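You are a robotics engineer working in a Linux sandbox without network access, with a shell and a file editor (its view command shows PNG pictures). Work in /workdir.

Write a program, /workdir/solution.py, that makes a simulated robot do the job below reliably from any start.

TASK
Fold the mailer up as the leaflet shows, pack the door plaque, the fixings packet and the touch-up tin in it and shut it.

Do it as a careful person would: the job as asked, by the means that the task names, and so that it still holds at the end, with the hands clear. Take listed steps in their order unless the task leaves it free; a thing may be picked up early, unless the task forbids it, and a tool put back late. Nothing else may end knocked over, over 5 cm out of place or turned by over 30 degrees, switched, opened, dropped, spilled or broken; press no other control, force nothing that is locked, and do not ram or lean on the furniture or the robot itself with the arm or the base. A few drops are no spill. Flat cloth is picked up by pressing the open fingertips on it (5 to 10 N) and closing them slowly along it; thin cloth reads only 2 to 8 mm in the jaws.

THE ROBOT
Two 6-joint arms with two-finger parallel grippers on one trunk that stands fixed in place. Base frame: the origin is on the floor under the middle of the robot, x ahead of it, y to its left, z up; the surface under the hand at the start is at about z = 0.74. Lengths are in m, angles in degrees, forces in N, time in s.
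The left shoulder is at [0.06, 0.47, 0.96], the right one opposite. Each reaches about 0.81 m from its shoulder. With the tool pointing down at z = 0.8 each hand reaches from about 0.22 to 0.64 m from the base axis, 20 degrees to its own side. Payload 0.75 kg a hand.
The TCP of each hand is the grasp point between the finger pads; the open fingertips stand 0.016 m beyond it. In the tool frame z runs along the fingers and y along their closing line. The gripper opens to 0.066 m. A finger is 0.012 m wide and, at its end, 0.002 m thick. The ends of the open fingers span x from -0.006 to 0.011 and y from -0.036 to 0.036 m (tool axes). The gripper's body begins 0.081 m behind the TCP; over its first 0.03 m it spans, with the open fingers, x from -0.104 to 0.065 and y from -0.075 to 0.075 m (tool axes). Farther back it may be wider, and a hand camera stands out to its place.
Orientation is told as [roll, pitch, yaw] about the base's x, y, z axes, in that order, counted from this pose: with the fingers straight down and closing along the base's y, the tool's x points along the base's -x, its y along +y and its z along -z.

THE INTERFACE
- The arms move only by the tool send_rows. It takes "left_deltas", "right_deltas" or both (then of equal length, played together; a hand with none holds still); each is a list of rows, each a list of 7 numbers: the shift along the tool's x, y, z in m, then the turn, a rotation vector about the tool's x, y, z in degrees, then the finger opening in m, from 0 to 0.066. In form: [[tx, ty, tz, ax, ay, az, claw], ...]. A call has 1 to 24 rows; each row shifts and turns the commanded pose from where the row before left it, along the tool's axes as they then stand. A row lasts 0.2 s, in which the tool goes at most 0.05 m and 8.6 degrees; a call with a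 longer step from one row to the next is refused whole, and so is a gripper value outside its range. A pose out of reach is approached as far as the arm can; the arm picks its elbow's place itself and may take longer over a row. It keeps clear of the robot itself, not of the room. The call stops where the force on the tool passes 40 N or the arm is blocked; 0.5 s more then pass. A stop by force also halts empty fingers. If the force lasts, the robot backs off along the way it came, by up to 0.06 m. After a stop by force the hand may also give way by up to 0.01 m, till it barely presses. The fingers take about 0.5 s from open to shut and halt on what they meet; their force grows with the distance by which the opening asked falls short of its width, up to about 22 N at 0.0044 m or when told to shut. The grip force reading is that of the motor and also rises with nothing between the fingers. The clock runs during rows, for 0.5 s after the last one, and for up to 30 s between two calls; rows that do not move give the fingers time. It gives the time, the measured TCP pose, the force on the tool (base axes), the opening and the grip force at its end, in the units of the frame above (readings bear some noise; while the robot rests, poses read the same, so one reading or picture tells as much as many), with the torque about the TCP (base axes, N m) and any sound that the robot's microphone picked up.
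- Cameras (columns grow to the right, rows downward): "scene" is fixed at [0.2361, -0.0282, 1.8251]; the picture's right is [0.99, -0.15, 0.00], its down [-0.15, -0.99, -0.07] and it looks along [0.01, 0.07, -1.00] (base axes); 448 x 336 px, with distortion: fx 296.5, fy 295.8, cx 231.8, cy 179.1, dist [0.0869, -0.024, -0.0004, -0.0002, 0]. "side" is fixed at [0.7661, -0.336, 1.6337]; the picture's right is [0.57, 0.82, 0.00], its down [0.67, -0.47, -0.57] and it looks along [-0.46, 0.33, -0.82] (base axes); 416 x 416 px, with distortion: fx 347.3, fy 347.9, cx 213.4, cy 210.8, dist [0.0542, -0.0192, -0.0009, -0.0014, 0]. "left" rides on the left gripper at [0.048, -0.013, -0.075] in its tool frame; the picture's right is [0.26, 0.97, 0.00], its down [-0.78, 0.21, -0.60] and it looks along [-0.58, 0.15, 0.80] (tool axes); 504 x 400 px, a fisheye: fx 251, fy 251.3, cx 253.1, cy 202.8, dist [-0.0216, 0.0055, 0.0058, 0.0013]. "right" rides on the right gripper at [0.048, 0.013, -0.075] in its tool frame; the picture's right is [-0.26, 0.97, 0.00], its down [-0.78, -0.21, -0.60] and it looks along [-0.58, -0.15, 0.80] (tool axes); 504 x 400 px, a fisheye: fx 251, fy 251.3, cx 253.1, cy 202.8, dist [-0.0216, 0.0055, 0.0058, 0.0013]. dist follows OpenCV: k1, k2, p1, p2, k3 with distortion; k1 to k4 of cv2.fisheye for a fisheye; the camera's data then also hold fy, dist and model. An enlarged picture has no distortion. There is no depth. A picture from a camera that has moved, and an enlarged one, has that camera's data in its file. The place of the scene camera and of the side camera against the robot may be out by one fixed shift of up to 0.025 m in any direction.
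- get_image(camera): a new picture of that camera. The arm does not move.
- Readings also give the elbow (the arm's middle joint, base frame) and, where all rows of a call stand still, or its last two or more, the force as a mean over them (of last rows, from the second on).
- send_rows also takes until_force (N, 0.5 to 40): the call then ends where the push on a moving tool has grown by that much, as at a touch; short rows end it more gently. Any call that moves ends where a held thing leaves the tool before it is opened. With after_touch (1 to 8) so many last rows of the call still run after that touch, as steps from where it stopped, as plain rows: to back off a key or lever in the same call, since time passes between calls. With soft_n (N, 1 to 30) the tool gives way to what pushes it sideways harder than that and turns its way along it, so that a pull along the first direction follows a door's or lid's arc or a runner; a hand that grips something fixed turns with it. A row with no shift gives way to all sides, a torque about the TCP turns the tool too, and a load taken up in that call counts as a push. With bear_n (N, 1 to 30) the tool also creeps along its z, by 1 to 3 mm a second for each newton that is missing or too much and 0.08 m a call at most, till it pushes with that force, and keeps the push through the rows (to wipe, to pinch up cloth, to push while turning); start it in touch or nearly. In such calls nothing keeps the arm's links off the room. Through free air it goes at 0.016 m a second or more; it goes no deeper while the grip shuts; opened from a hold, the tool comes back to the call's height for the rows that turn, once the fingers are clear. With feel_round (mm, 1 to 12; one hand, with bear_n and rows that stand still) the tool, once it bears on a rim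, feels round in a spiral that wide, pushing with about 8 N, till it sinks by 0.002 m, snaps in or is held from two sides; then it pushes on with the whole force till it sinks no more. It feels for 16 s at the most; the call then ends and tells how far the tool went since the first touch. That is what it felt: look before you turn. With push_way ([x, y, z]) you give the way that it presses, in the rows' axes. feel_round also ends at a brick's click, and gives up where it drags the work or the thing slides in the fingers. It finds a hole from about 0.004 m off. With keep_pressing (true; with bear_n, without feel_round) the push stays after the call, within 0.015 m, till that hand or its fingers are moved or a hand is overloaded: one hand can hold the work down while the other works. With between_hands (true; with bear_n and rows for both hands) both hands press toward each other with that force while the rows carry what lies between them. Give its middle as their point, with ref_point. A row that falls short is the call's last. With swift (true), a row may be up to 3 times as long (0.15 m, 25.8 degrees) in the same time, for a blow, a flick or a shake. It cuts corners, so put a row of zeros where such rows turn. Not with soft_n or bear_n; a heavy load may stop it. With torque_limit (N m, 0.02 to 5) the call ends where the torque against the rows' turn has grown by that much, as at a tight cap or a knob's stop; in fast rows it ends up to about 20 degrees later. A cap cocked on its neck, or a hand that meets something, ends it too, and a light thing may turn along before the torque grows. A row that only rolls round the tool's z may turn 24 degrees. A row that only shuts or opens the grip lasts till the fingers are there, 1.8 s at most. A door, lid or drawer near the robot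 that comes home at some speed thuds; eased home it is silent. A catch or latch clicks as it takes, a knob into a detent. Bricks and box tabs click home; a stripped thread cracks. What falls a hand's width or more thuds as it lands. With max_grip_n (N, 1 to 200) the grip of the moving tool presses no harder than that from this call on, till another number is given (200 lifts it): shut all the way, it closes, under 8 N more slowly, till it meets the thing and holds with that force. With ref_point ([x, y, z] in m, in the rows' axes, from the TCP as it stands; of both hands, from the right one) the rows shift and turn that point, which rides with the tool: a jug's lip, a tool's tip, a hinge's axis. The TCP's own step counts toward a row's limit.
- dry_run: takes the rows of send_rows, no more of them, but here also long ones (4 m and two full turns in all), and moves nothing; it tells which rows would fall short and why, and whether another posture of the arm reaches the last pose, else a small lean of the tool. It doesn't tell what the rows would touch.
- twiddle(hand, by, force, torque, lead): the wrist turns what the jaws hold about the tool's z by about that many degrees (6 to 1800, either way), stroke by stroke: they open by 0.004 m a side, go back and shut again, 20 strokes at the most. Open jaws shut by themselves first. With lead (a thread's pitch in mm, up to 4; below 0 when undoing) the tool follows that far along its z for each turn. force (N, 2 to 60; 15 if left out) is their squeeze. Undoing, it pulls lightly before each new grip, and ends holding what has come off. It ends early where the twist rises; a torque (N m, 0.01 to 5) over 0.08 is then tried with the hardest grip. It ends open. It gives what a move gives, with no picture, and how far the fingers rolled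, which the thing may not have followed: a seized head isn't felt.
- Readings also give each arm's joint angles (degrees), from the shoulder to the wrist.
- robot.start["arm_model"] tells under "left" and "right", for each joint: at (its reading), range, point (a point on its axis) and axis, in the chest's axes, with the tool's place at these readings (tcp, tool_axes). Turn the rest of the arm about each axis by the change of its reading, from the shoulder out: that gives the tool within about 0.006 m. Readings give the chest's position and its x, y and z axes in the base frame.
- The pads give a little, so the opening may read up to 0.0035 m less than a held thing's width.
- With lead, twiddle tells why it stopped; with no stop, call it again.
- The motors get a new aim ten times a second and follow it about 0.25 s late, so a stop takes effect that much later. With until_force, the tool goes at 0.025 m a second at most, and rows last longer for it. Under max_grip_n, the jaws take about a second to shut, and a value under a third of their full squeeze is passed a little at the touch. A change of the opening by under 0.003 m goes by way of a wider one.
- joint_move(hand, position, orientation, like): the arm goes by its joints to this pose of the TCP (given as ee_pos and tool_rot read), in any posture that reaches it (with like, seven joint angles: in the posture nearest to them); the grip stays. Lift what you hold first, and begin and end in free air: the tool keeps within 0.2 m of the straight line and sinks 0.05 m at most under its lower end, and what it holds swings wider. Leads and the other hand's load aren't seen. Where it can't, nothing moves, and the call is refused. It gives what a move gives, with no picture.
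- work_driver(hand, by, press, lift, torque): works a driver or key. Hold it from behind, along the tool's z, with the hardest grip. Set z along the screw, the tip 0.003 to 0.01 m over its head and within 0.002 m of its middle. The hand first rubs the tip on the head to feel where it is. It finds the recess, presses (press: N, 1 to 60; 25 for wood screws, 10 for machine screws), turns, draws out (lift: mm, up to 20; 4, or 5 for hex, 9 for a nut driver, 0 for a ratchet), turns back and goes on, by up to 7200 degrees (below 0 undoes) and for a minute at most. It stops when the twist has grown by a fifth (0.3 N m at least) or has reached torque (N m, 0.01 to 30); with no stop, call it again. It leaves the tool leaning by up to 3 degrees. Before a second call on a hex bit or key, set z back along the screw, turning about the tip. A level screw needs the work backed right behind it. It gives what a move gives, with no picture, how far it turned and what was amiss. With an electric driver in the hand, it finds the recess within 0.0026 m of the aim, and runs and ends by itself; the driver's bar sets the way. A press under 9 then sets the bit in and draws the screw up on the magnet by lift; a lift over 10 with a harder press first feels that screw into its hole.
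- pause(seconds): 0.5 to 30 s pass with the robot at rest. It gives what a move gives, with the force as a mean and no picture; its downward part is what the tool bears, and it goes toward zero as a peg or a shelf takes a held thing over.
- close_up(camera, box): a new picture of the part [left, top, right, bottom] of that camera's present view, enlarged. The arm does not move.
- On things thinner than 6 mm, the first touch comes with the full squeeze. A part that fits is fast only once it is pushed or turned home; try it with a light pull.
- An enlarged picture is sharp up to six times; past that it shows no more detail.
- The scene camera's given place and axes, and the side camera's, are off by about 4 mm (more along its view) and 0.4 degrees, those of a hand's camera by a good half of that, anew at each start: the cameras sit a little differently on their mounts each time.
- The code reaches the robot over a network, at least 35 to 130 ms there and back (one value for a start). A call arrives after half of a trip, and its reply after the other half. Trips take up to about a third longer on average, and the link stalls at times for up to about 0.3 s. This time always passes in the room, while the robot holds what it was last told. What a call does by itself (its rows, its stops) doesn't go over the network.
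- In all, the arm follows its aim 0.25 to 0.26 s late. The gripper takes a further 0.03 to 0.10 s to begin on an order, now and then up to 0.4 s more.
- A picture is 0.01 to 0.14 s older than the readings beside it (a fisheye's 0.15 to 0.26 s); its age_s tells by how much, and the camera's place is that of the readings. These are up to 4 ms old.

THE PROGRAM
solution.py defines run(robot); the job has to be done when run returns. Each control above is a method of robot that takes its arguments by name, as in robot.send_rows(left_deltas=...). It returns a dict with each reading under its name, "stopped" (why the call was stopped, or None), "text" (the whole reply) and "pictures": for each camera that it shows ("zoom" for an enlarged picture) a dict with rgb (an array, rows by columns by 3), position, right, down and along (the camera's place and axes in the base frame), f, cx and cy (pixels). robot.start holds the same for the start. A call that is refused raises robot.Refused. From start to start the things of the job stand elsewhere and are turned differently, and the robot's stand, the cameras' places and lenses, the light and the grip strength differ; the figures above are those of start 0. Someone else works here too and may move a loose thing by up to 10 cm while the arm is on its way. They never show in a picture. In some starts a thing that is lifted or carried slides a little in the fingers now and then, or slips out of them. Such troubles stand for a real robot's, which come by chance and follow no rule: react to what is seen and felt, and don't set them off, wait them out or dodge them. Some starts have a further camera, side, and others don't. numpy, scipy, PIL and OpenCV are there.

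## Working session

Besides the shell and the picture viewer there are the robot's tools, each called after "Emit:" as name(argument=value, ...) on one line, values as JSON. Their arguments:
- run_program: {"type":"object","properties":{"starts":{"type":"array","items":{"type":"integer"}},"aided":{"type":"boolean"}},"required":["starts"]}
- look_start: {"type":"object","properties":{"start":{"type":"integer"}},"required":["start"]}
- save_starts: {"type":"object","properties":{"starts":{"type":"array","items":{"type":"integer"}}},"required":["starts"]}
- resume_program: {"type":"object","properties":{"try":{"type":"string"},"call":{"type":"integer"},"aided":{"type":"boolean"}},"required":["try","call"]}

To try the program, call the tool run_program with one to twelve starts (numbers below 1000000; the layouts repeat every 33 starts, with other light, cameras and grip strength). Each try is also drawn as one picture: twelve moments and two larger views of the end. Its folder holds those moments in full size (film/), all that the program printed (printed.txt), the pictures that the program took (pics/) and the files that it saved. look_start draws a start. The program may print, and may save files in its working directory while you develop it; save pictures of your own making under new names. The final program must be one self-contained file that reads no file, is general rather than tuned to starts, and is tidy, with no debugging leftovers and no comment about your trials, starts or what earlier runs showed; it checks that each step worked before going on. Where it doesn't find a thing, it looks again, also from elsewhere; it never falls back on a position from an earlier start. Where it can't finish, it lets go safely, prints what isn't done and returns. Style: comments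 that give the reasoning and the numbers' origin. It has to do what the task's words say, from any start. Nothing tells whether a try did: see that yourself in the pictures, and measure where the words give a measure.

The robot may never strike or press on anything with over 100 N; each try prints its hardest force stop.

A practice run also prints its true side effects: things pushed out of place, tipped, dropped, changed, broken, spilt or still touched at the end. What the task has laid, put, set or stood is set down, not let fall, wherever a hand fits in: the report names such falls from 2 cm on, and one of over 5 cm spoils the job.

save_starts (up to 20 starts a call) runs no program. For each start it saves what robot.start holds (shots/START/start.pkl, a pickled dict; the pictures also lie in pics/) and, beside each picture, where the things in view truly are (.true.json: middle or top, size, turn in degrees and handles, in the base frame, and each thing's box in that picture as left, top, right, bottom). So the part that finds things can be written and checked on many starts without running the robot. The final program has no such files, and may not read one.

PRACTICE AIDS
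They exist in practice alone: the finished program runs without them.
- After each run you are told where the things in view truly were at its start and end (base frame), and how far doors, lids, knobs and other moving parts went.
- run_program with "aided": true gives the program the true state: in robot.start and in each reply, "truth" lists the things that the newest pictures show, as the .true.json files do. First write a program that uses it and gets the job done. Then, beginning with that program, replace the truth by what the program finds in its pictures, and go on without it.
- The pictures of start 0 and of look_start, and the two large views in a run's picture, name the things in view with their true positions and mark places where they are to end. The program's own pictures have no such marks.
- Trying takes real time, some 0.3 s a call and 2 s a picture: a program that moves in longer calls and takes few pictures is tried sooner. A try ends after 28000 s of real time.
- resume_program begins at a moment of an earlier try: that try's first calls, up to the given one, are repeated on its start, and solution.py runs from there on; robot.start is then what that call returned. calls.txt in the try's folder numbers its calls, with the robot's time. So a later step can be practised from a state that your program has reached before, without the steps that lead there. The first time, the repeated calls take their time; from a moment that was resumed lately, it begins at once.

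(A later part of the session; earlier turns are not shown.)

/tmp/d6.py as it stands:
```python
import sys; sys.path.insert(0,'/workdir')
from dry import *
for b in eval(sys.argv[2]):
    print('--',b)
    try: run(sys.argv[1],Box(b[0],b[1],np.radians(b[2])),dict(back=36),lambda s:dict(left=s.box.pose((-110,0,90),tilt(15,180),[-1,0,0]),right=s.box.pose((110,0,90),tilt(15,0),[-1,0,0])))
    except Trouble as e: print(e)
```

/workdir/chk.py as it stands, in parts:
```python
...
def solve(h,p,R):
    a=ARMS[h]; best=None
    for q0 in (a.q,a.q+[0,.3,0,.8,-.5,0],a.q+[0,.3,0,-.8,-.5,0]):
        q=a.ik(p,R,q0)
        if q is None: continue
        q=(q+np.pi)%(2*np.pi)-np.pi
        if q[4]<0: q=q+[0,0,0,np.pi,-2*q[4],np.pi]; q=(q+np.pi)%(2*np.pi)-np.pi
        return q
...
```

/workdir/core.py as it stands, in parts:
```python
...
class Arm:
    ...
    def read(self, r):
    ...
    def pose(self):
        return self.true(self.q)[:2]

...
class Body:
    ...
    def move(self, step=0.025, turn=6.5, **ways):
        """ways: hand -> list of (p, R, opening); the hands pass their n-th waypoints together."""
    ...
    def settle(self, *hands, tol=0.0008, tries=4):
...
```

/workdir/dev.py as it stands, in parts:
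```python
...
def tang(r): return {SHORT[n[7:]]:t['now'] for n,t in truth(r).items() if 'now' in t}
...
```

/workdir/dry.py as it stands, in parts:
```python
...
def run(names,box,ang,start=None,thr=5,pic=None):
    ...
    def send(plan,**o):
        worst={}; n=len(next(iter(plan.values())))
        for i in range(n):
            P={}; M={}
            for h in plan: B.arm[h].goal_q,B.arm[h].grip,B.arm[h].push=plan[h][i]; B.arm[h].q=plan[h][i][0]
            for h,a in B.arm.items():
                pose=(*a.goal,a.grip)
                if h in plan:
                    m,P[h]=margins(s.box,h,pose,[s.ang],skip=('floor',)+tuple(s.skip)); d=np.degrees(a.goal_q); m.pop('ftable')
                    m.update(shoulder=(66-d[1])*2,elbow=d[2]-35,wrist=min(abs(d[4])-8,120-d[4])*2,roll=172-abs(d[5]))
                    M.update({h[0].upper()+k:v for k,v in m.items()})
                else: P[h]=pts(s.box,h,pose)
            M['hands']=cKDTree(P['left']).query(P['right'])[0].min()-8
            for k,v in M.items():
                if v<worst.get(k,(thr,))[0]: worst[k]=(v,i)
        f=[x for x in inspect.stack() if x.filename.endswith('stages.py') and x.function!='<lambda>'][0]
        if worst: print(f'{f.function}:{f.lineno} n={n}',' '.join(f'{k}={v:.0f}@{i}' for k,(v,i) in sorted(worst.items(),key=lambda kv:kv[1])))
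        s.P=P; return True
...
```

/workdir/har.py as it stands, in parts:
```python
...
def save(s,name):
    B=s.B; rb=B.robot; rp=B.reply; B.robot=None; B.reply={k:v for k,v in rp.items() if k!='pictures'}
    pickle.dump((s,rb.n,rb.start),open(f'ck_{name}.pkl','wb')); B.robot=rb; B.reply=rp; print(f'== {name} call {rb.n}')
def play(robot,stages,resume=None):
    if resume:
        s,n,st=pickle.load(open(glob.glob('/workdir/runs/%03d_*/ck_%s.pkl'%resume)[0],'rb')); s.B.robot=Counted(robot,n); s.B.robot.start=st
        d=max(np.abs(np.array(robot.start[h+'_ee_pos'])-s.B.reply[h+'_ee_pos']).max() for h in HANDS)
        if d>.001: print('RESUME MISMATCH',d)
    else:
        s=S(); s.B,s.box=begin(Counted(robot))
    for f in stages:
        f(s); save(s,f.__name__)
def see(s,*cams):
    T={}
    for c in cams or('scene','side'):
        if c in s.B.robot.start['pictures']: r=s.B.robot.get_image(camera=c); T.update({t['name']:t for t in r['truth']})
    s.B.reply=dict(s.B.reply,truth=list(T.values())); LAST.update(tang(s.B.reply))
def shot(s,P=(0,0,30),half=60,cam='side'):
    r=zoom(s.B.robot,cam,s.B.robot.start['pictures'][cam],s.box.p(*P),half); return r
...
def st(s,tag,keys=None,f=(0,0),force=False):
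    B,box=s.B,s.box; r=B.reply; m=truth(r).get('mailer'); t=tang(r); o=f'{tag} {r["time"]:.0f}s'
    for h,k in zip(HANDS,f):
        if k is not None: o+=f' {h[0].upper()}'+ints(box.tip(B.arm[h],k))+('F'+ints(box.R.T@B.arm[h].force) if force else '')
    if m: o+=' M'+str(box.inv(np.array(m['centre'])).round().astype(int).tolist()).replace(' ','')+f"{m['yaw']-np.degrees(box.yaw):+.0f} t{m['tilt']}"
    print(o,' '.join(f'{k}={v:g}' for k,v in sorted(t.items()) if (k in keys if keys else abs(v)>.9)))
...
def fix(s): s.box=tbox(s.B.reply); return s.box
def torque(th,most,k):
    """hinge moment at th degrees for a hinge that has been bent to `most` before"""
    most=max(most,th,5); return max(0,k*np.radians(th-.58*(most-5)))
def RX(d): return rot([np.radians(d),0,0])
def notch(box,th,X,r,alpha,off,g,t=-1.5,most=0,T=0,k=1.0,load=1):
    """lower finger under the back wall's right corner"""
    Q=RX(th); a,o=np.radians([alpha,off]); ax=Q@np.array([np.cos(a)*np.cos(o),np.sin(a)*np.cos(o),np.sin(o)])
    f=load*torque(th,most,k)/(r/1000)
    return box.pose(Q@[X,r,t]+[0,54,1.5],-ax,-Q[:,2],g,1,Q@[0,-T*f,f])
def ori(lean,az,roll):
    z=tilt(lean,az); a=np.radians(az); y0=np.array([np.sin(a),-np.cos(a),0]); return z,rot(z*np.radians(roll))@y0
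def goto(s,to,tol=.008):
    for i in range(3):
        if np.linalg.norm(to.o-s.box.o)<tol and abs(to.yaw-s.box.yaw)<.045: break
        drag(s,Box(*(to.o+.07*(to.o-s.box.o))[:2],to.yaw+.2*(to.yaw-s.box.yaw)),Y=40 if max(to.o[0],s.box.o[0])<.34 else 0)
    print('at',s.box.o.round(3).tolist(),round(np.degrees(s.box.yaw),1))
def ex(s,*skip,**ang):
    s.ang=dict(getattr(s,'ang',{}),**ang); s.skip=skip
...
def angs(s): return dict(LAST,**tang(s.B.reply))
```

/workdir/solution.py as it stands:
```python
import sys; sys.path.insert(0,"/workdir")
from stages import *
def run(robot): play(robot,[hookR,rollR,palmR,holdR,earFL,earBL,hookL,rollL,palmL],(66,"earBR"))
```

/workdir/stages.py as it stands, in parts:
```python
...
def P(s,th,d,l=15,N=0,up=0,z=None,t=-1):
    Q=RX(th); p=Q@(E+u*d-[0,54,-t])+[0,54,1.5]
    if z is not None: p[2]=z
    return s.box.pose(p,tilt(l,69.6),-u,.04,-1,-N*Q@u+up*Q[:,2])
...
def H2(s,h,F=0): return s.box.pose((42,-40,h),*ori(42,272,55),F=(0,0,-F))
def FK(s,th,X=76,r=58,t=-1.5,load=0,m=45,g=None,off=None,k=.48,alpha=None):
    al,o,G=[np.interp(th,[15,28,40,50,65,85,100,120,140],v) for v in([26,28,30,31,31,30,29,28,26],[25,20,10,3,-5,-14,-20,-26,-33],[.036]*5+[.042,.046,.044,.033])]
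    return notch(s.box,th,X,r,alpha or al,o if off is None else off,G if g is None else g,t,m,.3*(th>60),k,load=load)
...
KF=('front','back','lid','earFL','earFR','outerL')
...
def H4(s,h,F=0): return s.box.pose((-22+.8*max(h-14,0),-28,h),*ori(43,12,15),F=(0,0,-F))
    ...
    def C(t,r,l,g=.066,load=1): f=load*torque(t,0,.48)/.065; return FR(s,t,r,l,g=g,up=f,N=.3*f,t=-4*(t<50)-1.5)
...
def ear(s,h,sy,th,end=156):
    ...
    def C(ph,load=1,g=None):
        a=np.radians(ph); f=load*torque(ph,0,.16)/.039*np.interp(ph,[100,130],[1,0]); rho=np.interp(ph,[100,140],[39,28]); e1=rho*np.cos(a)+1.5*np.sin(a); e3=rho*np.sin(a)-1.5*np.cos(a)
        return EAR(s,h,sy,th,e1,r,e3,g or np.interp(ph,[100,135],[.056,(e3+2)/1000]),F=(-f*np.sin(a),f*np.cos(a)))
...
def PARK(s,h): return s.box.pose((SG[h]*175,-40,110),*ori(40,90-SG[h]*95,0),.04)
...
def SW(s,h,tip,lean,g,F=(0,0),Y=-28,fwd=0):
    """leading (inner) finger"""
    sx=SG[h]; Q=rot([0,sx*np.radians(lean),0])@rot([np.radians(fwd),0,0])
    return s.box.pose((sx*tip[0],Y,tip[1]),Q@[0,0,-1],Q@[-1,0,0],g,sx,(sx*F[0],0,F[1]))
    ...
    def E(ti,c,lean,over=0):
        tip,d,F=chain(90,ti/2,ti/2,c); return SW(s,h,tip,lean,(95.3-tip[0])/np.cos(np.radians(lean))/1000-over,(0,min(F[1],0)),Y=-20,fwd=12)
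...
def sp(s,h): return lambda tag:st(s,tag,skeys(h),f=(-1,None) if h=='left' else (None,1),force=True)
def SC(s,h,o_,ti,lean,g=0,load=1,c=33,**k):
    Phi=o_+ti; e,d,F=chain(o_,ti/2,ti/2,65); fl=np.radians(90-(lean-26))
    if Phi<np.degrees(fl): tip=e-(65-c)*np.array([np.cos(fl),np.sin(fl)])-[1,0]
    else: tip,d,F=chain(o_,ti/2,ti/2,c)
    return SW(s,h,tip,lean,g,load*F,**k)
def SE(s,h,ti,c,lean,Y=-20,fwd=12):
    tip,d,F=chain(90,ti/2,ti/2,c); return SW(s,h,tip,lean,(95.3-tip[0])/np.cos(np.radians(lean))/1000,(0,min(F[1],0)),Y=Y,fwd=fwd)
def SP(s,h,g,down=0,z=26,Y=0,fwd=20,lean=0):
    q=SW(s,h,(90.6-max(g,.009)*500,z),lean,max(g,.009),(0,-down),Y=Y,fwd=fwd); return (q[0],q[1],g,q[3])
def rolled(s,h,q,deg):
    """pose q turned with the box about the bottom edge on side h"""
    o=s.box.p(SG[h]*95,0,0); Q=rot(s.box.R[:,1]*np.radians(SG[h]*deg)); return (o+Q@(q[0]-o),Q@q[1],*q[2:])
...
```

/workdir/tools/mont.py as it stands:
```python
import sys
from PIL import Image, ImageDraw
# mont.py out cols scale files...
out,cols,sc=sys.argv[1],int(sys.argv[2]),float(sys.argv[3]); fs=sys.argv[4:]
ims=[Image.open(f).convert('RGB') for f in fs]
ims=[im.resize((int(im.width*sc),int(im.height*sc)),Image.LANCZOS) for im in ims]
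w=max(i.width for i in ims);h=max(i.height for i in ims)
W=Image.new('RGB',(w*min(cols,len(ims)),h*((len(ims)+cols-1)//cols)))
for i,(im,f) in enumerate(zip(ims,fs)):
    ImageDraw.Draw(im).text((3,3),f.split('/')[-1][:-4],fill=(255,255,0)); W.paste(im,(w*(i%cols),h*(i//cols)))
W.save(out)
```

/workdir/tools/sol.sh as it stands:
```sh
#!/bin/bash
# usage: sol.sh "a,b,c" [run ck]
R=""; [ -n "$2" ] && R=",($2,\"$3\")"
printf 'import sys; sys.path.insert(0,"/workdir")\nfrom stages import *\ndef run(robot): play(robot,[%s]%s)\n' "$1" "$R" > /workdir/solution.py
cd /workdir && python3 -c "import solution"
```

View /workdir/view/a.png

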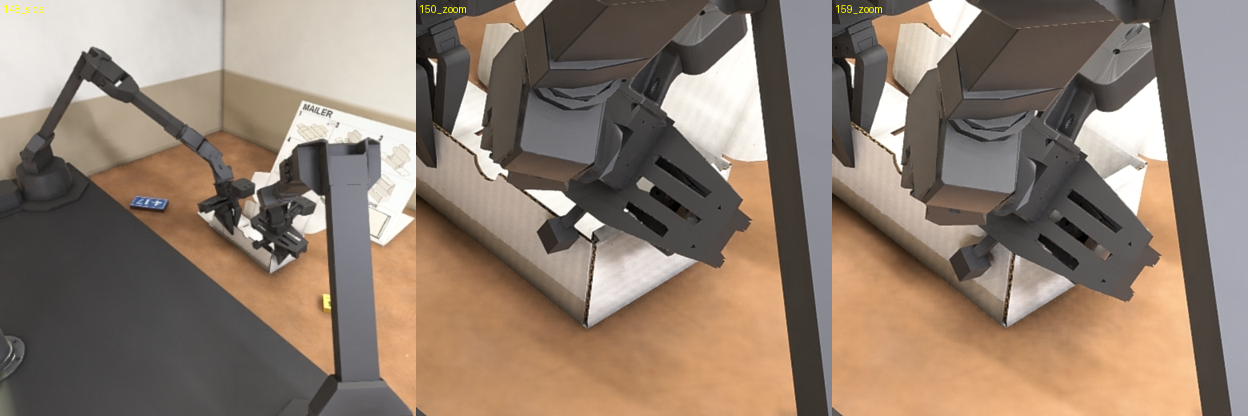

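```bash
cd /workdir; cp stages.py old_stages.py; python3 - <<'E'
import re
src=open('stages.py').read()
# drop obsolete stages
for n in 'lift0 back3 tilt1 H4 front2 ungrip grip swap1 side1 sideL sideR front1 back4 lidup H2'.split():
    src=re.sub(r'(?ms)^def %s\(.*?(?=^\S)'%n,'',src)
src+='''
# ---- new plan
OUT=[.435,0,-95]
def out(s): goto(s,Box(OUT[0],OUT[1],np.radians(OUT[2])))
def H3(s,h,F=0): return s.box.pose((-25,-88,h),*ori(30,290,90),F=(0,0,-F))
def BH(s,th,down=0,ph=0,g=0,t=None):
    q=notch(s.box,th,72,58,35,-2,max(g,.003),-max(g,.003)*500 if t is None else t); a=np.radians(ph)
    return (q[0]+s.box.R@[0,.108*(np.cos(a)-1),.108*np.sin(a)],q[1],g,np.array([0,0,-down]))
def lift2(s):
    B=s.B; p=lambda tag:st(s,tag,K,f=(0,1)); r0=angs(s)['back']; A=lambda *a,**k:FK(s,*a,**k); ex(s); top=85
    B.move(left=[H3(s,60),H3(s,30)],right=[A(r0,150,85,40),A(r0,125,80,-6)],free=True); see(s)
    B.move(left=[H3(s,14)],right=[A(r0,112,76,-9)],free=True); B.settle('left','right'); B.move(left=[H3(s,7),H3(s,7,14),None],step=.003); fix(s); p('held')
    B.move(right=[A(r0,76,57,-9),None],step=.008); p('in'); ex(s,'back','earBR','wingR')
    def L(ph,th=None,g=.036,shut=False,**k):
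        q=A(ph+28+ph/10 if th is None else th,g=g,**k); a=np.radians(ph); return (q[0]+s.box.R@[0,.108*(np.cos(a)-1),.108*np.sin(a)],q[1],0 if shut else g)
    B.move(right=[L(0,t=-4)]+[L(a) for a in range(5,41,5)]); p(40); ex(s,*s.skip,nose=top,front=top,back=36)
    B.move(right=[L(a) for a in range(45,top+1,5)]+[None]*8); p(top); ex(s,*s.skip,nose=50,front=50,back=30)
    B.move(right=[L(a) for a in range(top-5,49,-5)]); p(50)
    B.move(right=[L(50,g=g,off=o,X=x) for g,o,x in((.028,-8,74),(.02,-4,72),(.012,-2,72),(.004,-2,72))]+[L(50,g=.003,off=-2,X=72,shut=True),None,None]); p('pinched'); print(B.arm['right'].opening); ex(s,*s.skip,'front','floor')
    B.move(left=[H3(s,7),H3(s,30),s.box.pose((-35,-125,100),*ori(30,290,90))],step=.015); p('off'); ex(s,*s.skip[:3],'lid',nose=0,front=44,back=80)
    B.move(right=[BH(s,82,ph=a) for a in range(45,4,-5)]+[BH(s,84,4),BH(s,88,10),BH(s,92,16),None]); see(s); p('down'); fix(s); ex(s,*s.skip,front=38,back=90)
def FP(s,th,most=0,load=1,gap=0,X=30,l=30):
    """closed fingers behind the front wall"""
    face=np.radians(l-19); tip=arc((X,-54),(0,-1),th,65,-1.5-gap)+15*np.array([0,np.sin(face),-np.cos(face)]) if th<109-l else arc((X,-54),(0,-1),th,50,-1.5-gap)
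    a=np.radians(th); f=load*torque(th,most,.48)/.05; Q=RX(l); n,r=np.array([0,np.sin(a),np.cos(a)]),np.array([0,-np.cos(a),np.sin(a)])
    return s.box.pose(tip-Q@[0,4.7,0],Q@[0,0,-1],[-1,0,0],0,0,f*(n-.4*(th<115)*r))
def front3(s):
    B=s.B; p=lambda tag:st(s,tag,KF,f=(0,1),force=True); A=lambda *a,**k:FP(s,*a,**k); r0=angs(s)['front']; q=A(r0,load=0); sh=lambda *v:(q[0]+s.box.R@v,q[1],0)
    B.move(left=[sh(-.02,-.012,.06),sh(0,-.012,0)],free=True); p('behind'); ex(s,*s.skip,'front')
    B.move(left=[A(t,most=85) for t in np.linspace(r0,90,8)]); p(90)
    B.move(left=[A(t) for t in np.linspace(98,155,8)]+[None]*12); see(s); p(155); shot(s,(0,0,40),70)
    B.move(left=[A(t,most=155) for t in np.linspace(146,92,7)]+[A(88,load=0,gap=10),PARK(s,'left')]); see(s); p('rest'); fix(s); ex(s,*s.skip[:-1],front=87)
def earFL(s): fix(s); ear(s,'left',-1,87)
def earBL(s): fix(s); ear(s,'left',1,90)
def hook(s,h,up,down,Y=-28):
    fix(s); B=s.B; n=h[0].upper(); o=HANDS[h=='left']; p=sp(s,h); ex(s,'back','lid','earBR','wingR','outer'+n,'top'+n,'inner'+n); W=lambda *a:SW(s,h,*a,Y=Y)
    B.move(**{o:up,h:[W((230,110),40,0),W((245,50),44,0),W((243,8),46,0),None]},free=True); see(s); p('lifted'); shot(s,(SG[h]*120,0,30),80)
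    B.move(**{h:[W((220,5),46,0),None]},step=.008); p('under')
    B.move(**{o:down,h:[W((218,7),46,0),SC(s,h,14,8,46,Y=Y),None,None]}); see(s); p('lowered'); fix(s)
def hookL(s): fix(s); hook(s,'left',[BH(s,88,3),BH(s,76,ph=7),BH(s,70,ph=24),None],[BH(s,76,ph=8),BH(s,86,3),BH(s,92,16),None],Y=20)
def hookR(s):
    fix(s); A=lambda deg,d:rolled(s,'left',SP(s,'left',0,d),deg)
    hook(s,'right',[A(0,4),A(8,2),A(14,2),None],[A(7,2),A(0,4),A(0,14),None])
def roll(s,h,Y0=-28):
    B=s.B; p=sp(s,h); C=lambda *a,**k:SC(s,h,*a,**k); E=lambda *a,**k:SE(s,h,*a,fwd=15,**k); P=lambda *a,**k:SP(s,h,*a,**k); n=h[0].upper()
    mv=lambda W,**k:B.move(**{h:W},**k); Y=np.linspace(Y0,-24,8)
    mv([C(*a,Y=y,fwd=f) for a,y,f in zip(((22,10,46),(30,14,46),(38,18,46),(46,24,46),(54,30,46,.01),(62,38,46,.025),(69,46,45,.04),(75,55,42,.05)),Y,(0,0,0,0,0,1,3,6))]); p('130')
    mv([C(81,65,38,.052,fwd=9,Y=-22),C(86,76,32,.052,fwd=12,Y=-20),C(90,90,28,.05,fwd=14,Y=-20),E(105,35,22),E(120,37,16),E(135,39,10),None]); p('225')
    mv([E(147,39,6),E(158,38,3),E(168,36,0),P(.014,z=34,Y=-15,fwd=16),None]); see(s); p('258'); fix(s); ex(s,*s.skip,'earF'+n,'earB'+n,**{'outer'+n:90,'top'+n:70,'inner'+n:110})
def rollL(s): roll(s,'left',20)
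def PW(s,h,g,z,Y,fwd,down=0,X=84,lean=0): return SW(s,h,(X,z),lean,g,(0,-down),Y=Y,fwd=fwd)
def palm(s,h):
    B=s.B; p=sp(s,h); P=lambda *a,**k:PW(s,h,*a,**k); mv=lambda W,**k:B.move(**{h:W},**k); f=43
    mv([P(g,34,y,w,X=83,lean=l) for g,y,w,l in zip(np.linspace(.02,.066,8),np.linspace(-10,34,8),np.linspace(18,32,8),np.linspace(0,3,8))]+[P(.066,38,38,f,X=83,lean=3),P(.066,28,38,f,lean=3),None]); p('ready'); shot(s,(SG[h]*80,0,50),60)
    for z,d in((18,6),(16,14),(16,18),(16,22),(16,25),(16,28)):
        ok=mv([P(.066,z,39,f,d,lean=3),None,None]); p((z,d))
        if not ok or 'click' in B.reply['text']: break
    shot(s,(SG[h]*80,0,50),60)
'''
open('stages.py','w').write(src)
E
python3 /tmp/d6.py lift2,front3,earFL,earBL,hookL,rollL,palmL "[(.435,0,-95),(.435,.01,-90)]"
```

```text
-- (0.435, 0, -95)
lift2:172 n=1 RwingR=4@0
lift2:173 n=7 RwingR=0@2 RearBR=3@5
lift2:177 n=17 hands=-8@8
lift2:178 n=7 hands=2@0
lift2:179 n=7 Rlid=0@1
0.0662
front3:189 n=15 Lstand=-8@14
front3:190 n=8 Lstand=4@0
front3:192 n=22 Lwrist=4@14
ear:68 n=6 Lfront=0@1
0.0662
ear:70 n=10 Lfront=0@0
ear:67 n=6 LwingL=2@5
ear:68 n=6 LwingL=0@1 Lback=1@2
0.0662
ear:70 n=10 LwingL=0@0 Lback=1@0
roll:208 n=8 Ltuck=0@6 LwingL=2@6
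roll:209 n=11 Ltuck=0@0 LwingL=0@9
palm:214 n=12 Ltuck=0@0 LwingL=0@0 Lfront=0@9
palm:216 n=4 Lfront=1@0
palm:216 n=5 Lfront=1@0
palm:216 n=4 Lfront=1@0
palm:216 n=4 Lfront=1@0
palm:216 n=3 Lfront=1@0
palm:216 n=3 Lfront=1@0
-- (0.435, 0.01, -90)
lift2:171 n=24 Rshoulder=2@23
lift2:172 n=1 Rshoulder=-1@0 RwingR=4@0
lift2:173 n=7 Rshoulder=-3@5 RwingR=0@2 RearBR=3@5
lift2:176 n=10 Rshoulder=-3@0
lift2:177 n=17 hands=-8@8
lift2:178 n=7 hands=2@0
lift2:179 n=7 Rlid=0@1
0.0662
front3:189 n=15 Lstand=-4@14
front3:192 n=22 Lwrist=-0@15
ear:68 n=6 Lfront=0@1
0.0662
ear:70 n=10 Lfront=0@0
ear:67 n=6 LwingL=2@5
ear:68 n=6 LwingL=0@1 Lback=1@2
0.0662
ear:70 n=10 LwingL=0@0 Lback=1@0
roll:208 n=8 Ltuck=0@6 LwingL=2@6
roll:209 n=11 Ltuck=0@0 LwingL=0@9
palm:214 n=12 Ltuck=0@0 LwingL=0@0 Lfront=0@9
palm:216 n=4 Lfront=1@0
palm:216 n=5 Lfront=1@0
palm:216 n=4 Lfront=1@0
palm:216 n=4 Lfront=1@0
palm:216 n=3 Lfront=1@0
palm:216 n=3 Lfront=1@0
```

```bash
cd /workdir; python3 - <<'E'
src=open('stages.py').read()
src=src.replace("def FP(s,th,most=0,load=1,gap=0,X=30,l=30):\n","def FP(s,th,most=0,load=1,gap=0,X=30):\n    l=np.interp(th,[40,90,155],[21,22,17]); tw=np.interp(th,[70,130],[0,40])\n")
src=src.replace("return s.box.pose(tip-Q@[0,4.7,0],Q@[0,0,-1],[-1,0,0],0,0,","return s.box.pose(tip-Q@[0,4.7,0],Q@[0,0,-1],Q@rot([0,0,np.radians(tw)])@[-1,0,0],0,0,")
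src=src.replace("E=lambda *a,**k:SE(s,h,*a,fwd=15,**k)","E=lambda *a,**k:SE(s,h,*a,fwd=17,Y=-25,**k)")
src=src.replace("Y=np.linspace(Y0,-24,8)","Y=np.linspace(Y0,-27,8)")
src=src.replace("C(81,65,38,.052,fwd=9,Y=-22),C(86,76,32,.052,fwd=12,Y=-20),C(90,90,28,.05,fwd=14,Y=-20)","C(81,65,38,.052,fwd=9,Y=-27),C(86,76,32,.052,fwd=13,Y=-27),C(90,90,28,.05,fwd=15,Y=-27)")
src=src.replace("P(.014,z=34,Y=-15,fwd=16),None]); see(s); p('258')","P(.014,z=34,Y=-20,fwd=19),None]); see(s); p('258')")
src=src.replace("np.linspace(-10,34,8),np.linspace(18,32,8)","np.linspace(-15,26,8),np.linspace(22,39,8)")
open('stages.py','w').write(src)
E
python3 /tmp/d6.py lift2,front3,earFL,earBL,hookL,rollL,palmL "[(.435,0,-95)]" | grep -v '^ear\|^0\|^lift'; tools/sol.sh out,lift2,front3 43 back2
```

```text
-- (0.435, 0, -95)
front3:190 n=15 Lstand=1@14
roll:210 n=11 Lfront=3@3 LwingL=4@9
palm:215 n=11 Lfront=0@8
palm:217 n=4 Lfront=1@0
palm:217 n=5 Lfront=1@0
palm:217 n=4 Lfront=1@0
palm:217 n=4 Lfront=1@0
palm:217 n=3 Lfront=1@0
palm:217 n=3 Lfront=1@0
```

Emit:
resume_program(try="043_start27", call=24, aided=true)

```text
start 27: the program crashed; ended at 63 s after 6 calls; force stops 0; side effects: none; picture: runs/074_start27/film.png
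truly, at the start (base frame, m): mailer middle [0.324, -0.002, 0.741], turned -87.0 degrees; door plaque middle [0.3, 0.336, 0.748], turned 127.0 degrees; mailer inside top [0.328, -0.002, 0.743], turned -87.0 degrees; fixings packet middle [0.381, -0.291, 0.748], turned 132.0 degrees; touch-up tin middle [0.486, -0.314, 0.748], turned -162.0 degrees; mailer left back ear middle [0.403, 0.116, 0.741], turned to 0.0 degrees (shut 90.0, open 0.0); mailer left lid wing middle [0.49, 0.112, 0.741], turned to 0.0 degrees (shut 90.0, open 0.0); mailer left outer wall middle [0.317, 0.124, 0.741], turned to -0.0 degrees (shut 90.0, open 0.0); mailer left wall top middle [0.316, 0.16, 0.741], turned to 0.0 degrees (shut 90.0, open 0.0); mailer back wall middle [0.41, 0.002, 0.741], turned to -0.0 degrees (shut 90.0, open 0.0); mailer left inner wall middle [0.314, 0.195, 0.741], turned to 0.0 degrees (shut 90.0, open 0.0); mailer lid middle [0.495, 0.006, 0.741], turned to -0.0 degrees (shut 90.0, open 0.0); mailer left front ear middle [0.233, 0.107, 0.741], turned to -0.0 degrees (shut 90.0, open 0.0); mailer tuck flap middle [0.576, 0.011, 0.741], turned to -0.0 degrees (shut 90.0, open 0.0); mailer front wall middle [0.238, -0.006, 0.741], turned to 0.0 degrees (shut 90.0, open 0.0); mailer right back ear middle [0.414, -0.111, 0.741], turned to 0.0 degrees (shut 90.0, open 0.0)
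truly, at the end (base frame, m): mailer middle [0.442, 0.0, 0.742], turned -94.0 degrees; door plaque middle [0.3, 0.336, 0.748], turned 127.0 degrees; mailer inside top [0.446, 0.0, 0.743], turned -94.0 degrees; fixings packet middle [0.381, -0.291, 0.748], turned 132.0 degrees; touch-up tin middle [0.486, -0.314, 0.748], turned -162.0 degrees; mailer left outer wall middle [0.45, 0.126, 0.742], turned to -0.0 degrees (shut 90.0, open 0.0); mailer right back ear middle [0.518, -0.119, 0.753], turned to 0.1 degrees (shut 90.0, open 0.0); mailer right outer wall middle [0.434, -0.126, 0.742], turned to 0.0 degrees (shut 90.0, open 0.0); mailer left wall top middle [0.452, 0.161, 0.742], turned to 0.7 degrees (shut 90.0, open 0.0); mailer right wall top middle [0.432, -0.162, 0.742], turned to 0.6 degrees (shut 90.0, open 0.0); mailer left front ear middle [0.364, 0.119, 0.742], turned to 0.1 degrees (shut 90.0, open 0.0); mailer left inner wall middle [0.454, 0.197, 0.742], turned to -0.1 degrees (shut 90.0, open 0.0); mailer right inner wall middle [0.43, -0.197, 0.742], turned to -0.1 degrees (shut 90.0, open 0.0); mailer left back ear middle [0.532, 0.108, 0.753], turned to 0.1 degrees (shut 90.0, open 0.0); mailer right lid wing middle [0.594, -0.116, 0.792], turned to 1.3 degrees (shut 90.0, open 0.0); mailer right front ear middle [0.35, -0.108, 0.742], turned to 0.1 degrees (shut 90.0, open 0.0)
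truly, parts that move: mailer left back ear turns from 90 (shut) to 0 (open) degrees: 0 at the start, 0 to 0.1 on the way, 0.1 at the end; mailer left lid wing turns from 90 (shut) to 0 (open) degrees: 0 at the start, 0 to 0.1 on the way, 0.1 at the end; mailer left outer wall turns from 90 (shut) to 0 (open) degrees: -0 at the start, -0 to -0 on the way, -0 at the end; mailer left wall top turns from 90 (shut) to 0 (open) degrees: 0 at the start, 0 to 0.7 on the way, 0.7 at the end; mailer back wall turns from 90 (shut) to 0 (open) degrees: -0 at the start, -0 to 54.4 on the way, 21.5 at the end; mailer left inner wall turns from 90 (shut) to 0 (open) degrees: 0 at the start, -0.1 to 0 on the way, -0.1 at the end; mailer lid turns from 90 (shut) to 0 (open) degrees: -0 at the start, -0 to 28.8 on the way, 10.5 at the end; mailer left front ear turns from 90 (shut) to 0 (open) degrees: -0 at the start, -0 to 0.1 on the way, 0.1 at the end
RESUME MISMATCH 0.0015000000000000013
dragged 61s L[-109,-28,3]F[-11,-19,17] R[110,19,3]F[11,-17,16] M[2,-4,1]-1 t0 back=21.5
at [0.442, 0.0, 0.74] -93.5
== out call 30
Traceback (most recent call last):
  File "solution.py", line 3, in run
    def run(robot): play(robot,[out,lift2,front3],(43,"back2"))
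                    ~~~~^^^^^^^^^^^^^^^^^^^^^^^^^^^^^^^^^^^^^^^
  File "/workdir/har.py", line 24, in play
    f(s); save(s,f.__name__)
    ~^^^
  File "/workdir/stages.py", line 170, in lift2
    B=s.B; p=lambda tag:st(s,tag,K,f=(0,1)); r0=angs(s)['back']; A=lambda *a,**k:FK(s,*a,**k); ex(s); top=85
                                                ~~~~~~~^^^^^^^^
KeyError: 'back'
```

```bash
cd /workdir; python3 - <<'E'
src=open('har.py').read()
src=src.replace("t=tang(r); o=f'{tag}","t=tang(r); LAST.update(t); o=f'{tag}")
src=src.replace("    B=s.B; rb=B.robot;","    s.last=dict(LAST); B=s.B; rb=B.robot;")
src=src.replace("s.B.robot.start=st\n","s.B.robot.start=st; LAST.update(getattr(s,'last',{}))\n")
open('har.py','w').write(src)
E
grep -h "^held\|^in \|^40\|^85" runs/061_start27/printed.txt | head -4
```

```text
held 82s L[-22,-90,4] R[111,128,22] M[0,0,1]+0 t0 back=20.7 earBR=0.1 front=0 lid=9.1 wingR=1.3
in 84s L[-23,-90,3] R[73,123,23] M[0,0,2]+0 t0 back=24.6 earBR=0.1 front=0.3 lid=9.1 wingR=3
40 87s L[-22,-90,4] R[79,50,122] M[0,-10,33]-1 t35 back=39.9 earBR=1.4 front=34.6 lid=9.9 wingR=-0.1
85 91s L[-23,-90,4] R[80,-72,160] M[0,-47,55]-1 t82 back=39.9 earBR=1.4 front=82.2 lid=9.9 wingR=-1.9
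```

Emit:
resume_program(try="043_start27", call=24, aided=true)

```text
start 27: the program ran to its end; ended at 112 s after 35 calls; force stops 1, the hardest at 40 N; side effects: mailer back is still touched; mailer lid is still touched; mailer right dust is still touched; mailer right back ear is still touched; picture: runs/075_start27/film.png
truly, at the start (base frame, m): mailer middle [0.324, -0.002, 0.741], turned -87.0 degrees; door plaque middle [0.3, 0.336, 0.748], turned 127.0 degrees; mailer inside top [0.328, -0.002, 0.743], turned -87.0 degrees; fixings packet middle [0.381, -0.291, 0.748], turned 132.0 degrees; touch-up tin middle [0.486, -0.314, 0.748], turned -162.0 degrees; mailer left back ear middle [0.403, 0.116, 0.741], turned to 0.0 degrees (shut 90.0, open 0.0); mailer left lid wing middle [0.49, 0.112, 0.741], turned to 0.0 degrees (shut 90.0, open 0.0); mailer left outer wall middle [0.317, 0.124, 0.741], turned to -0.0 degrees (shut 90.0, open 0.0); mailer left wall top middle [0.316, 0.16, 0.741], turned to 0.0 degrees (shut 90.0, open 0.0); mailer back wall middle [0.41, 0.002, 0.741], turned to -0.0 degrees (shut 90.0, open 0.0); mailer left inner wall middle [0.314, 0.195, 0.741], turned to 0.0 degrees (shut 90.0, open 0.0); mailer lid middle [0.495, 0.006, 0.741], turned to -0.0 degrees (shut 90.0, open 0.0); mailer left front ear middle [0.233, 0.107, 0.741], turned to -0.0 degrees (shut 90.0, open 0.0); mailer tuck flap middle [0.576, 0.011, 0.741], turned to -0.0 degrees (shut 90.0, open 0.0); mailer front wall middle [0.238, -0.006, 0.741], turned to 0.0 degrees (shut 90.0, open 0.0); mailer right back ear middle [0.414, -0.111, 0.741], turned to 0.0 degrees (shut 90.0, open 0.0)
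truly, at the end (base frame, m): mailer middle [0.443, -0.002, 0.742], turned -93.0 degrees; door plaque middle [0.3, 0.336, 0.748], turned 127.0 degrees; mailer inside top [0.447, -0.002, 0.743], turned -93.0 degrees; fixings packet middle [0.381, -0.291, 0.748], turned 132.0 degrees; touch-up tin middle [0.486, -0.314, 0.748], turned -162.0 degrees; mailer right back ear middle [0.49, -0.118, 0.773], turned to 0.6 degrees (shut 90.0, open 0.0); mailer right lid wing middle [0.486, -0.11, 0.859], turned to -9.5 degrees (shut 90.0, open 0.0); mailer right outer wall middle [0.436, -0.127, 0.742], turned to 0.0 degrees (shut 90.0, open 0.0); mailer back wall middle [0.497, -0.005, 0.774], turned to 90.0 degrees (shut 90.0, open 0.0); mailer right wall top middle [0.433, -0.163, 0.742], turned to 0.5 degrees (shut 90.0, open 0.0); mailer lid middle [0.489, -0.004, 0.858], turned to 8.8 degrees (shut 90.0, open 0.0); mailer left front ear middle [0.387, 0.116, 0.771], turned to -0.9 degrees (shut 90.0, open 0.0); mailer right front ear middle [0.374, -0.112, 0.771], turned to -0.9 degrees (shut 90.0, open 0.0); mailer left lid wing middle [0.495, 0.101, 0.858], turned to 0.0 degrees (shut 90.0, open 0.0); mailer right inner wall middle [0.431, -0.198, 0.742], turned to -0.1 degrees (shut 90.0, open 0.0); mailer left inner wall middle [0.455, 0.195, 0.742], turned to -0.1 degrees (shut 90.0, open 0.0)
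truly, parts that move: mailer left back ear turns from 90 (shut) to 0 (open) degrees: 0 at the start, 0 to 0.1 on the way, 0.1 at the end; mailer left lid wing turns from 90 (shut) to 0 (open) degrees: 0 at the start, 0 to 0 on the way, 0 at the end; mailer left outer wall turns from 90 (shut) to 0 (open) degrees: -0 at the start, -0 to 1 on the way, 0 at the end; mailer left wall top turns from 90 (shut) to 0 (open) degrees: 0 at the start, 0 to 0.7 on the way, 0.6 at the end; mailer back wall turns from 90 (shut) to 0 (open) degrees: -0 at the start, -0 to 92.5 on the way, 90 at the end; mailer left inner wall turns from 90 (shut) to 0 (open) degrees: 0 at the start, -0.1 to 0 on the way, -0.1 at the end; mailer lid turns from 90 (shut) to 0 (open) degrees: -0 at the start, -0 to 9.6 on the way, 8.8 at the end; mailer left front ear turns from 90 (shut) to 0 (open) degrees: -0 at the start, -5.2 to 1.1 on the way, -0.9 at the end
RESUME MISMATCH 0.0015000000000000013
dragged 61s L[-109,-27,3]F[-5,-10,14] R[109,18,3]F[12,-17,17] M[0,-6,1]-1 t0 back=21.3
at [0.441, 0.002, 0.74] -93.4
== out call 30
held 77s L[-24,-89,4] R[113,128,21] M[0,-1,1]+1 t0 back=21.2 earBR=0.1 front=0 lid=9.2 wingR=1.3
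in 79s L[-24,-89,4] R[77,108,8] M[-1,0,2]+1 t0 back=21.4 earBR=1.9 front=0 lid=9.2 wingR=0.7
40 82s L[-25,-88,4] R[79,50,122] M[-2,-13,37]+2 t41 back=27.9 earBR=1.4 front=40.6 lid=3.5 wingR=-10.7
85 86s L[-25,-88,4] R[79,-71,161] M[-2,-53,55]+2 t89 back=25.7 earBR=1.4 front=88.9 lid=4.2 wingR=-32.6
50 88s L[-25,-88,4] R[78,24,142] M[-3,-20,44]+2 t52 back=29.4 earBR=1.4 front=51.5 lid=8.8 wingR=-11.9
pinched 90s L[-25,-88,4] R[73,23,143] M[-3,-21,45]+2 t53 back=28.8 earBR=1.4 front=52.2 lid=8.9 wingR=-10.3
0.0018
off 93s L[-35,-126,100] R[74,24,143] M[-2,-20,45]+2 t52 back=29.6 earBR=1.3 front=51.4 lid=8.9 wingR=-10.1
down 97s L[-36,-127,100] R[75,51,58] M[0,-6,2]+2 t0 back=89.5 earBR=1.1 front=45.5 lid=9.6 wingR=-9
== lift2 call 49
behind 101s L[28,-117,28]F[-16,-7,4] R[76,55,58]F[-2,5,10] M[0,0,1]-0 t0 back=89.9 earFL=1.1 earFR=0.1 front=45.5 lid=9.6
90 103s L[24,-56,43]F[-20,-15,3] R[76,55,58]F[-1,4,10] M[-1,1,2]-0 t0 back=90.6 earFL=1.1 earFR=0.1 front=92.8 lid=9.6
   >> 105.3 ['stopped in row 10 (left hand): the force on the tool passed its limit at 40 N (the readings are from after the stop); the commanded pose is now the measured one']
155 105s L[29,-19,27]F[19,12,2] R[84,64,58]F[3,1,0] M[6,15,1]-2 t0 back=92.5 earFL=-4.7 earFR=-4.7 front=136.9 lid=7.8 outerL=0
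rest 112s L[-174,-41,113]F[-4,-13,3] R[81,61,58]F[1,1,0] M[4,9,2]-1 t0 back=90 earFL=-0.9 earFR=-0.9 lid=8.8
== front3 call 59
```

```bash
cd /workdir; ls runs/075_start27/film runs/075_start27/pics; F=(runs/075_start27/film/*.png); python3 tools/mont.py view/a.png 4 .8 ${F[@]:4:7} runs/075_start27/pics/*zoom.png
```

```text
runs/075_start27/film:
00_50s.png
01_60s.png
02_68s.png
03_70s.png
04_77s.png
05_86s.png
06_97s.png
07_103s.png
08_105s.png
09_111s.png
10_112s.png
11_112s.png

runs/075_start27/pics:
045_scene.json
045_scene.png
046_side.json
046_side.png
063_scene.json
063_scene.png
064_side.json
064_side.png
069_scene.json
069_scene.png
070_side.json
070_side.png
071_zoom.json
071_zoom.png
075_scene.json
075_scene.png
076_side.json
076_side.png
```

View /workdir/view/a.png

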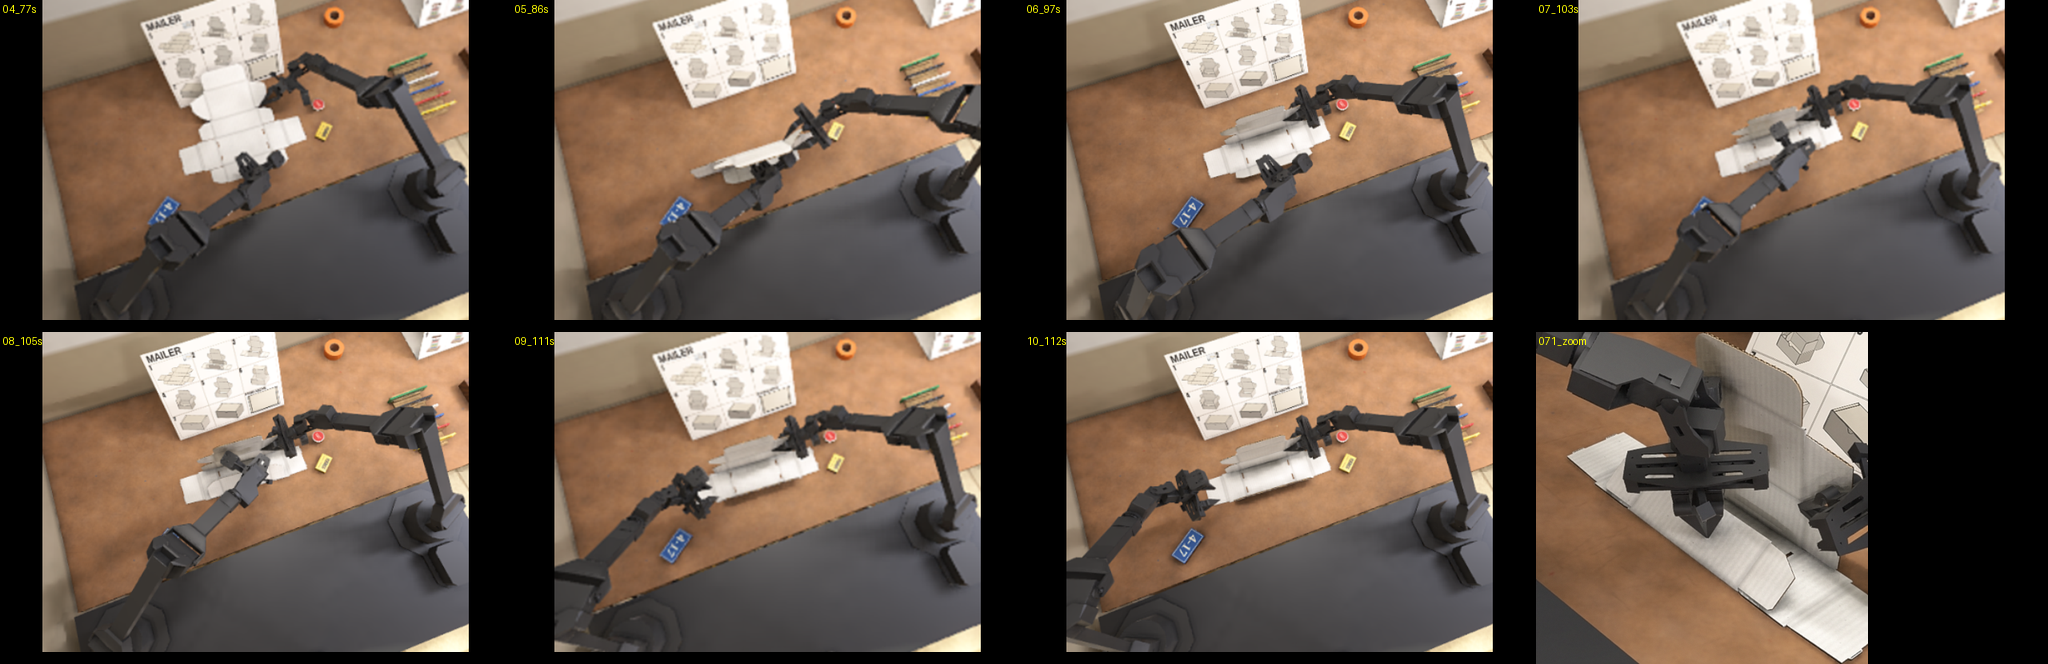

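```bash
cd /workdir; ls runs/*/log.pkl | tr '\n' ' '; python3 - <<'E'
import pickle,glob,numpy as np
np.set_printoptions(precision=2,suppress=True,linewidth=200)
for f in sorted(glob.glob('runs/*/log.pkl'))[:12:2]:
    L=pickle.load(open(f,'rb'))
    for h in('left','right'):
        T=np.array([l[6] for l in L if l[0]==h]); S=np.array([l[5] for l in L if l[0]==h])
        if len(T)<10: continue
        print(f[5:17],h[0],len(T),'+',np.array([np.median(T[S[:,j]>.99,j]) if (S[:,j]>.99).any() else np.nan for j in range(6)]),'-',np.array([np.median(T[S[:,j]<-.99,j]) if (S[:,j]<-.99).any() else np.nan for j in range(6)]))
E
```

```text
runs/022_start27/log.pkl runs/023_start27/log.pkl runs/024_start27/log.pkl runs/025_start27/log.pkl runs/026_start27/log.pkl runs/027_start27/log.pkl runs/028_start27/log.pkl runs/029_start27/log.pkl runs/030_start27/log.pkl runs/031_start27/log.pkl runs/032_start27/log.pkl runs/033_start27/log.pkl runs/034_start27/log.pkl 022_start27/ l 29 + [ 0.17 -6.85 -2.19  0.24 -0.56  0.06] - [ 0.18  1.21  2.72 -0.02  1.8  -0.07]
022_start27/ r 29 + [-0.76 -1.15 -4.27 -0.05 -1.79  0.02] - [-1.33  1.22  2.62 -0.22  1.29 -0.04]
024_start27/ l 37 + [-0.83 -2.11 -4.17 -0.15  0.1   0.01] - [ 0.38  3.7   3.63 -0.41  0.05 -0.05]
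024_start27/ r 37 + [-0.85 -9.77 -2.35  0.24  0.04  0.01] - [-0.2   1.74  2.79 -0.09  1.14  0.04]
026_start27/ l 26 + [  nan -8.79 -2.68  0.21   nan   nan] - [ 0.18 -0.29 -2.48   nan  0.54 -0.06]
026_start27/ r 26 + [-0.14 -1.65 -2.53  0.34  3.47  0.01] - [-0.52  0.48  4.12 -0.52 -0.43 -0.04]
028_start27/ l 35 + [   nan -15.54  -7.8   -0.47  -0.81    nan] - [ 0.16 -0.27   nan  1.19  3.35  0.01]
028_start27/ r 35 + [-5.66 -0.55 -2.37  0.06  0.44  0.01] - [-0.79  3.66  3.82 -0.56  0.13 -0.05]
030_start27/ l 31 + [ 0.28 -0.97 -2.25  0.31 -0.01  0.03] - [ 0.19  3.41  3.12 -0.45  1.15 -0.06]
030_start27/ r 31 + [  0.54 -10.46  -6.04  -0.28    nan  -0.03] - [  nan -0.1   2.36  0.86  0.19  0.02]
032_start27/ l 76 + [-1.15 -1.74 -3.35  0.36 -0.47  0.02] - [-0.17  3.35  4.78 -0.38  0.11 -0.04]
032_start27/ r 76 + [ -0.22 -13.71  -8.55  -0.14  -2.37  -0.03] - [  nan -0.13  3.72  0.8   0.63  0.09]
```

```bash
cd /workdir; python3 - <<'E'
src=open('dry.py').read()
src=src.replace("            for h in plan: B.arm[h].goal_q,","            for h in plan: B.arm[h].side=np.clip(B.arm[h].side+(plan[h][i][0]-B.arm[h].goal_q)/np.radians(.3),-1,1)\n            for h in plan: B.arm[h].goal_q,")
src=src.replace("                    M.update({h[0].upper()+k","                    J=a.fk(a.goal_q)[2]; Fr=np.linalg.solve(J@J.T+1e-4*np.eye(6),J@(-a.side*[.5,3,3.2,.3,.3,.05]))[3:]-a.push; m['force']=35-np.linalg.norm(Fr)\n                    M.update({h[0].upper()+k")
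open('dry.py','w').write(src)
src=open('stages.py').read()
src=src.replace("ex(s); top=85\n    B.move(left=[H3(s,60),H3(s,30)],right=[A(r0,150,85,40),A(r0,125,80,-6)],free=True); see(s)\n    B.move(left=[H3(s,14)],right=[A(r0,112,76,-9)],free=True); B.settle('left','right'); B.move(left=[H3(s,7),H3(s,7,14),None],step=.003); fix(s); p('held')\n    B.move(right=[A(r0,76,57,-9),None],step=.008); p('in'); ex(s,'back','earBR','wingR')\n    def L(ph,th=None,g=.036,shut=False,**k):\n        q=A(ph+28+ph/10 if th is None else th,g=g,**k); a=np.radians(ph); return (q[0]+s.box.R@[0,.108*(np.cos(a)-1),.108*np.sin(a)],q[1],0 if shut else g)\n    B.move(right=[L(0,t=-4)]+[L(a) for a in range(5,41,5)]); p(40); ex(s,*s.skip,nose=top,front=top,back=36)\n    B.move(right=[L(a) for a in range(45,top+1,5)]+[None]*8); p(top); ex(s,*s.skip,nose=50,front=50,back=30)\n    B.move(right=[L(a) for a in range(top-5,49,-5)]); p(50)","@@",2)
a,b,c=src.split('@@') if src.count('@@')==2 else (None,)*3
print(src.count('@@'))
E
python3 /tmp/d6.py lift2,front3,earFL,earBL,hookL,rollL,palmL "[(.441,0,-93)]" | grep force
```

```text
2
lift2:171 n=24 Rforce=-3@23 Lforce=5@15
lift2:172 n=1 Rforce=-4@0 RwingR=4@0
lift2:172 n=9 Lforce=4@8
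lift2:173 n=7 Rforce=-4@5 RwingR=0@2 Rshoulder=3@5 RearBR=3@5
lift2:176 n=10 Rforce=-3@2 Rshoulder=4@0
front3:191 n=8 Lforce=-7@7
front3:192 n=20 Lforce=-25@7
front3:193 n=23 Lforce=-14@0
hook:198 n=21 Rforce=3@5
roll:210 n=11 Lforce=2@3 Lfront=3@3 LwingL=4@9
palm:217 n=5 Lfront=1@0 Lforce=3@2
palm:217 n=4 Lforce=0@1 Lfront=1@0
palm:217 n=4 Lforce=-3@1 Lfront=1@0
palm:217 n=3 Lforce=-6@0 Lfront=1@0
palm:217 n=3 Lforce=-8@0 Lfront=1@0
```

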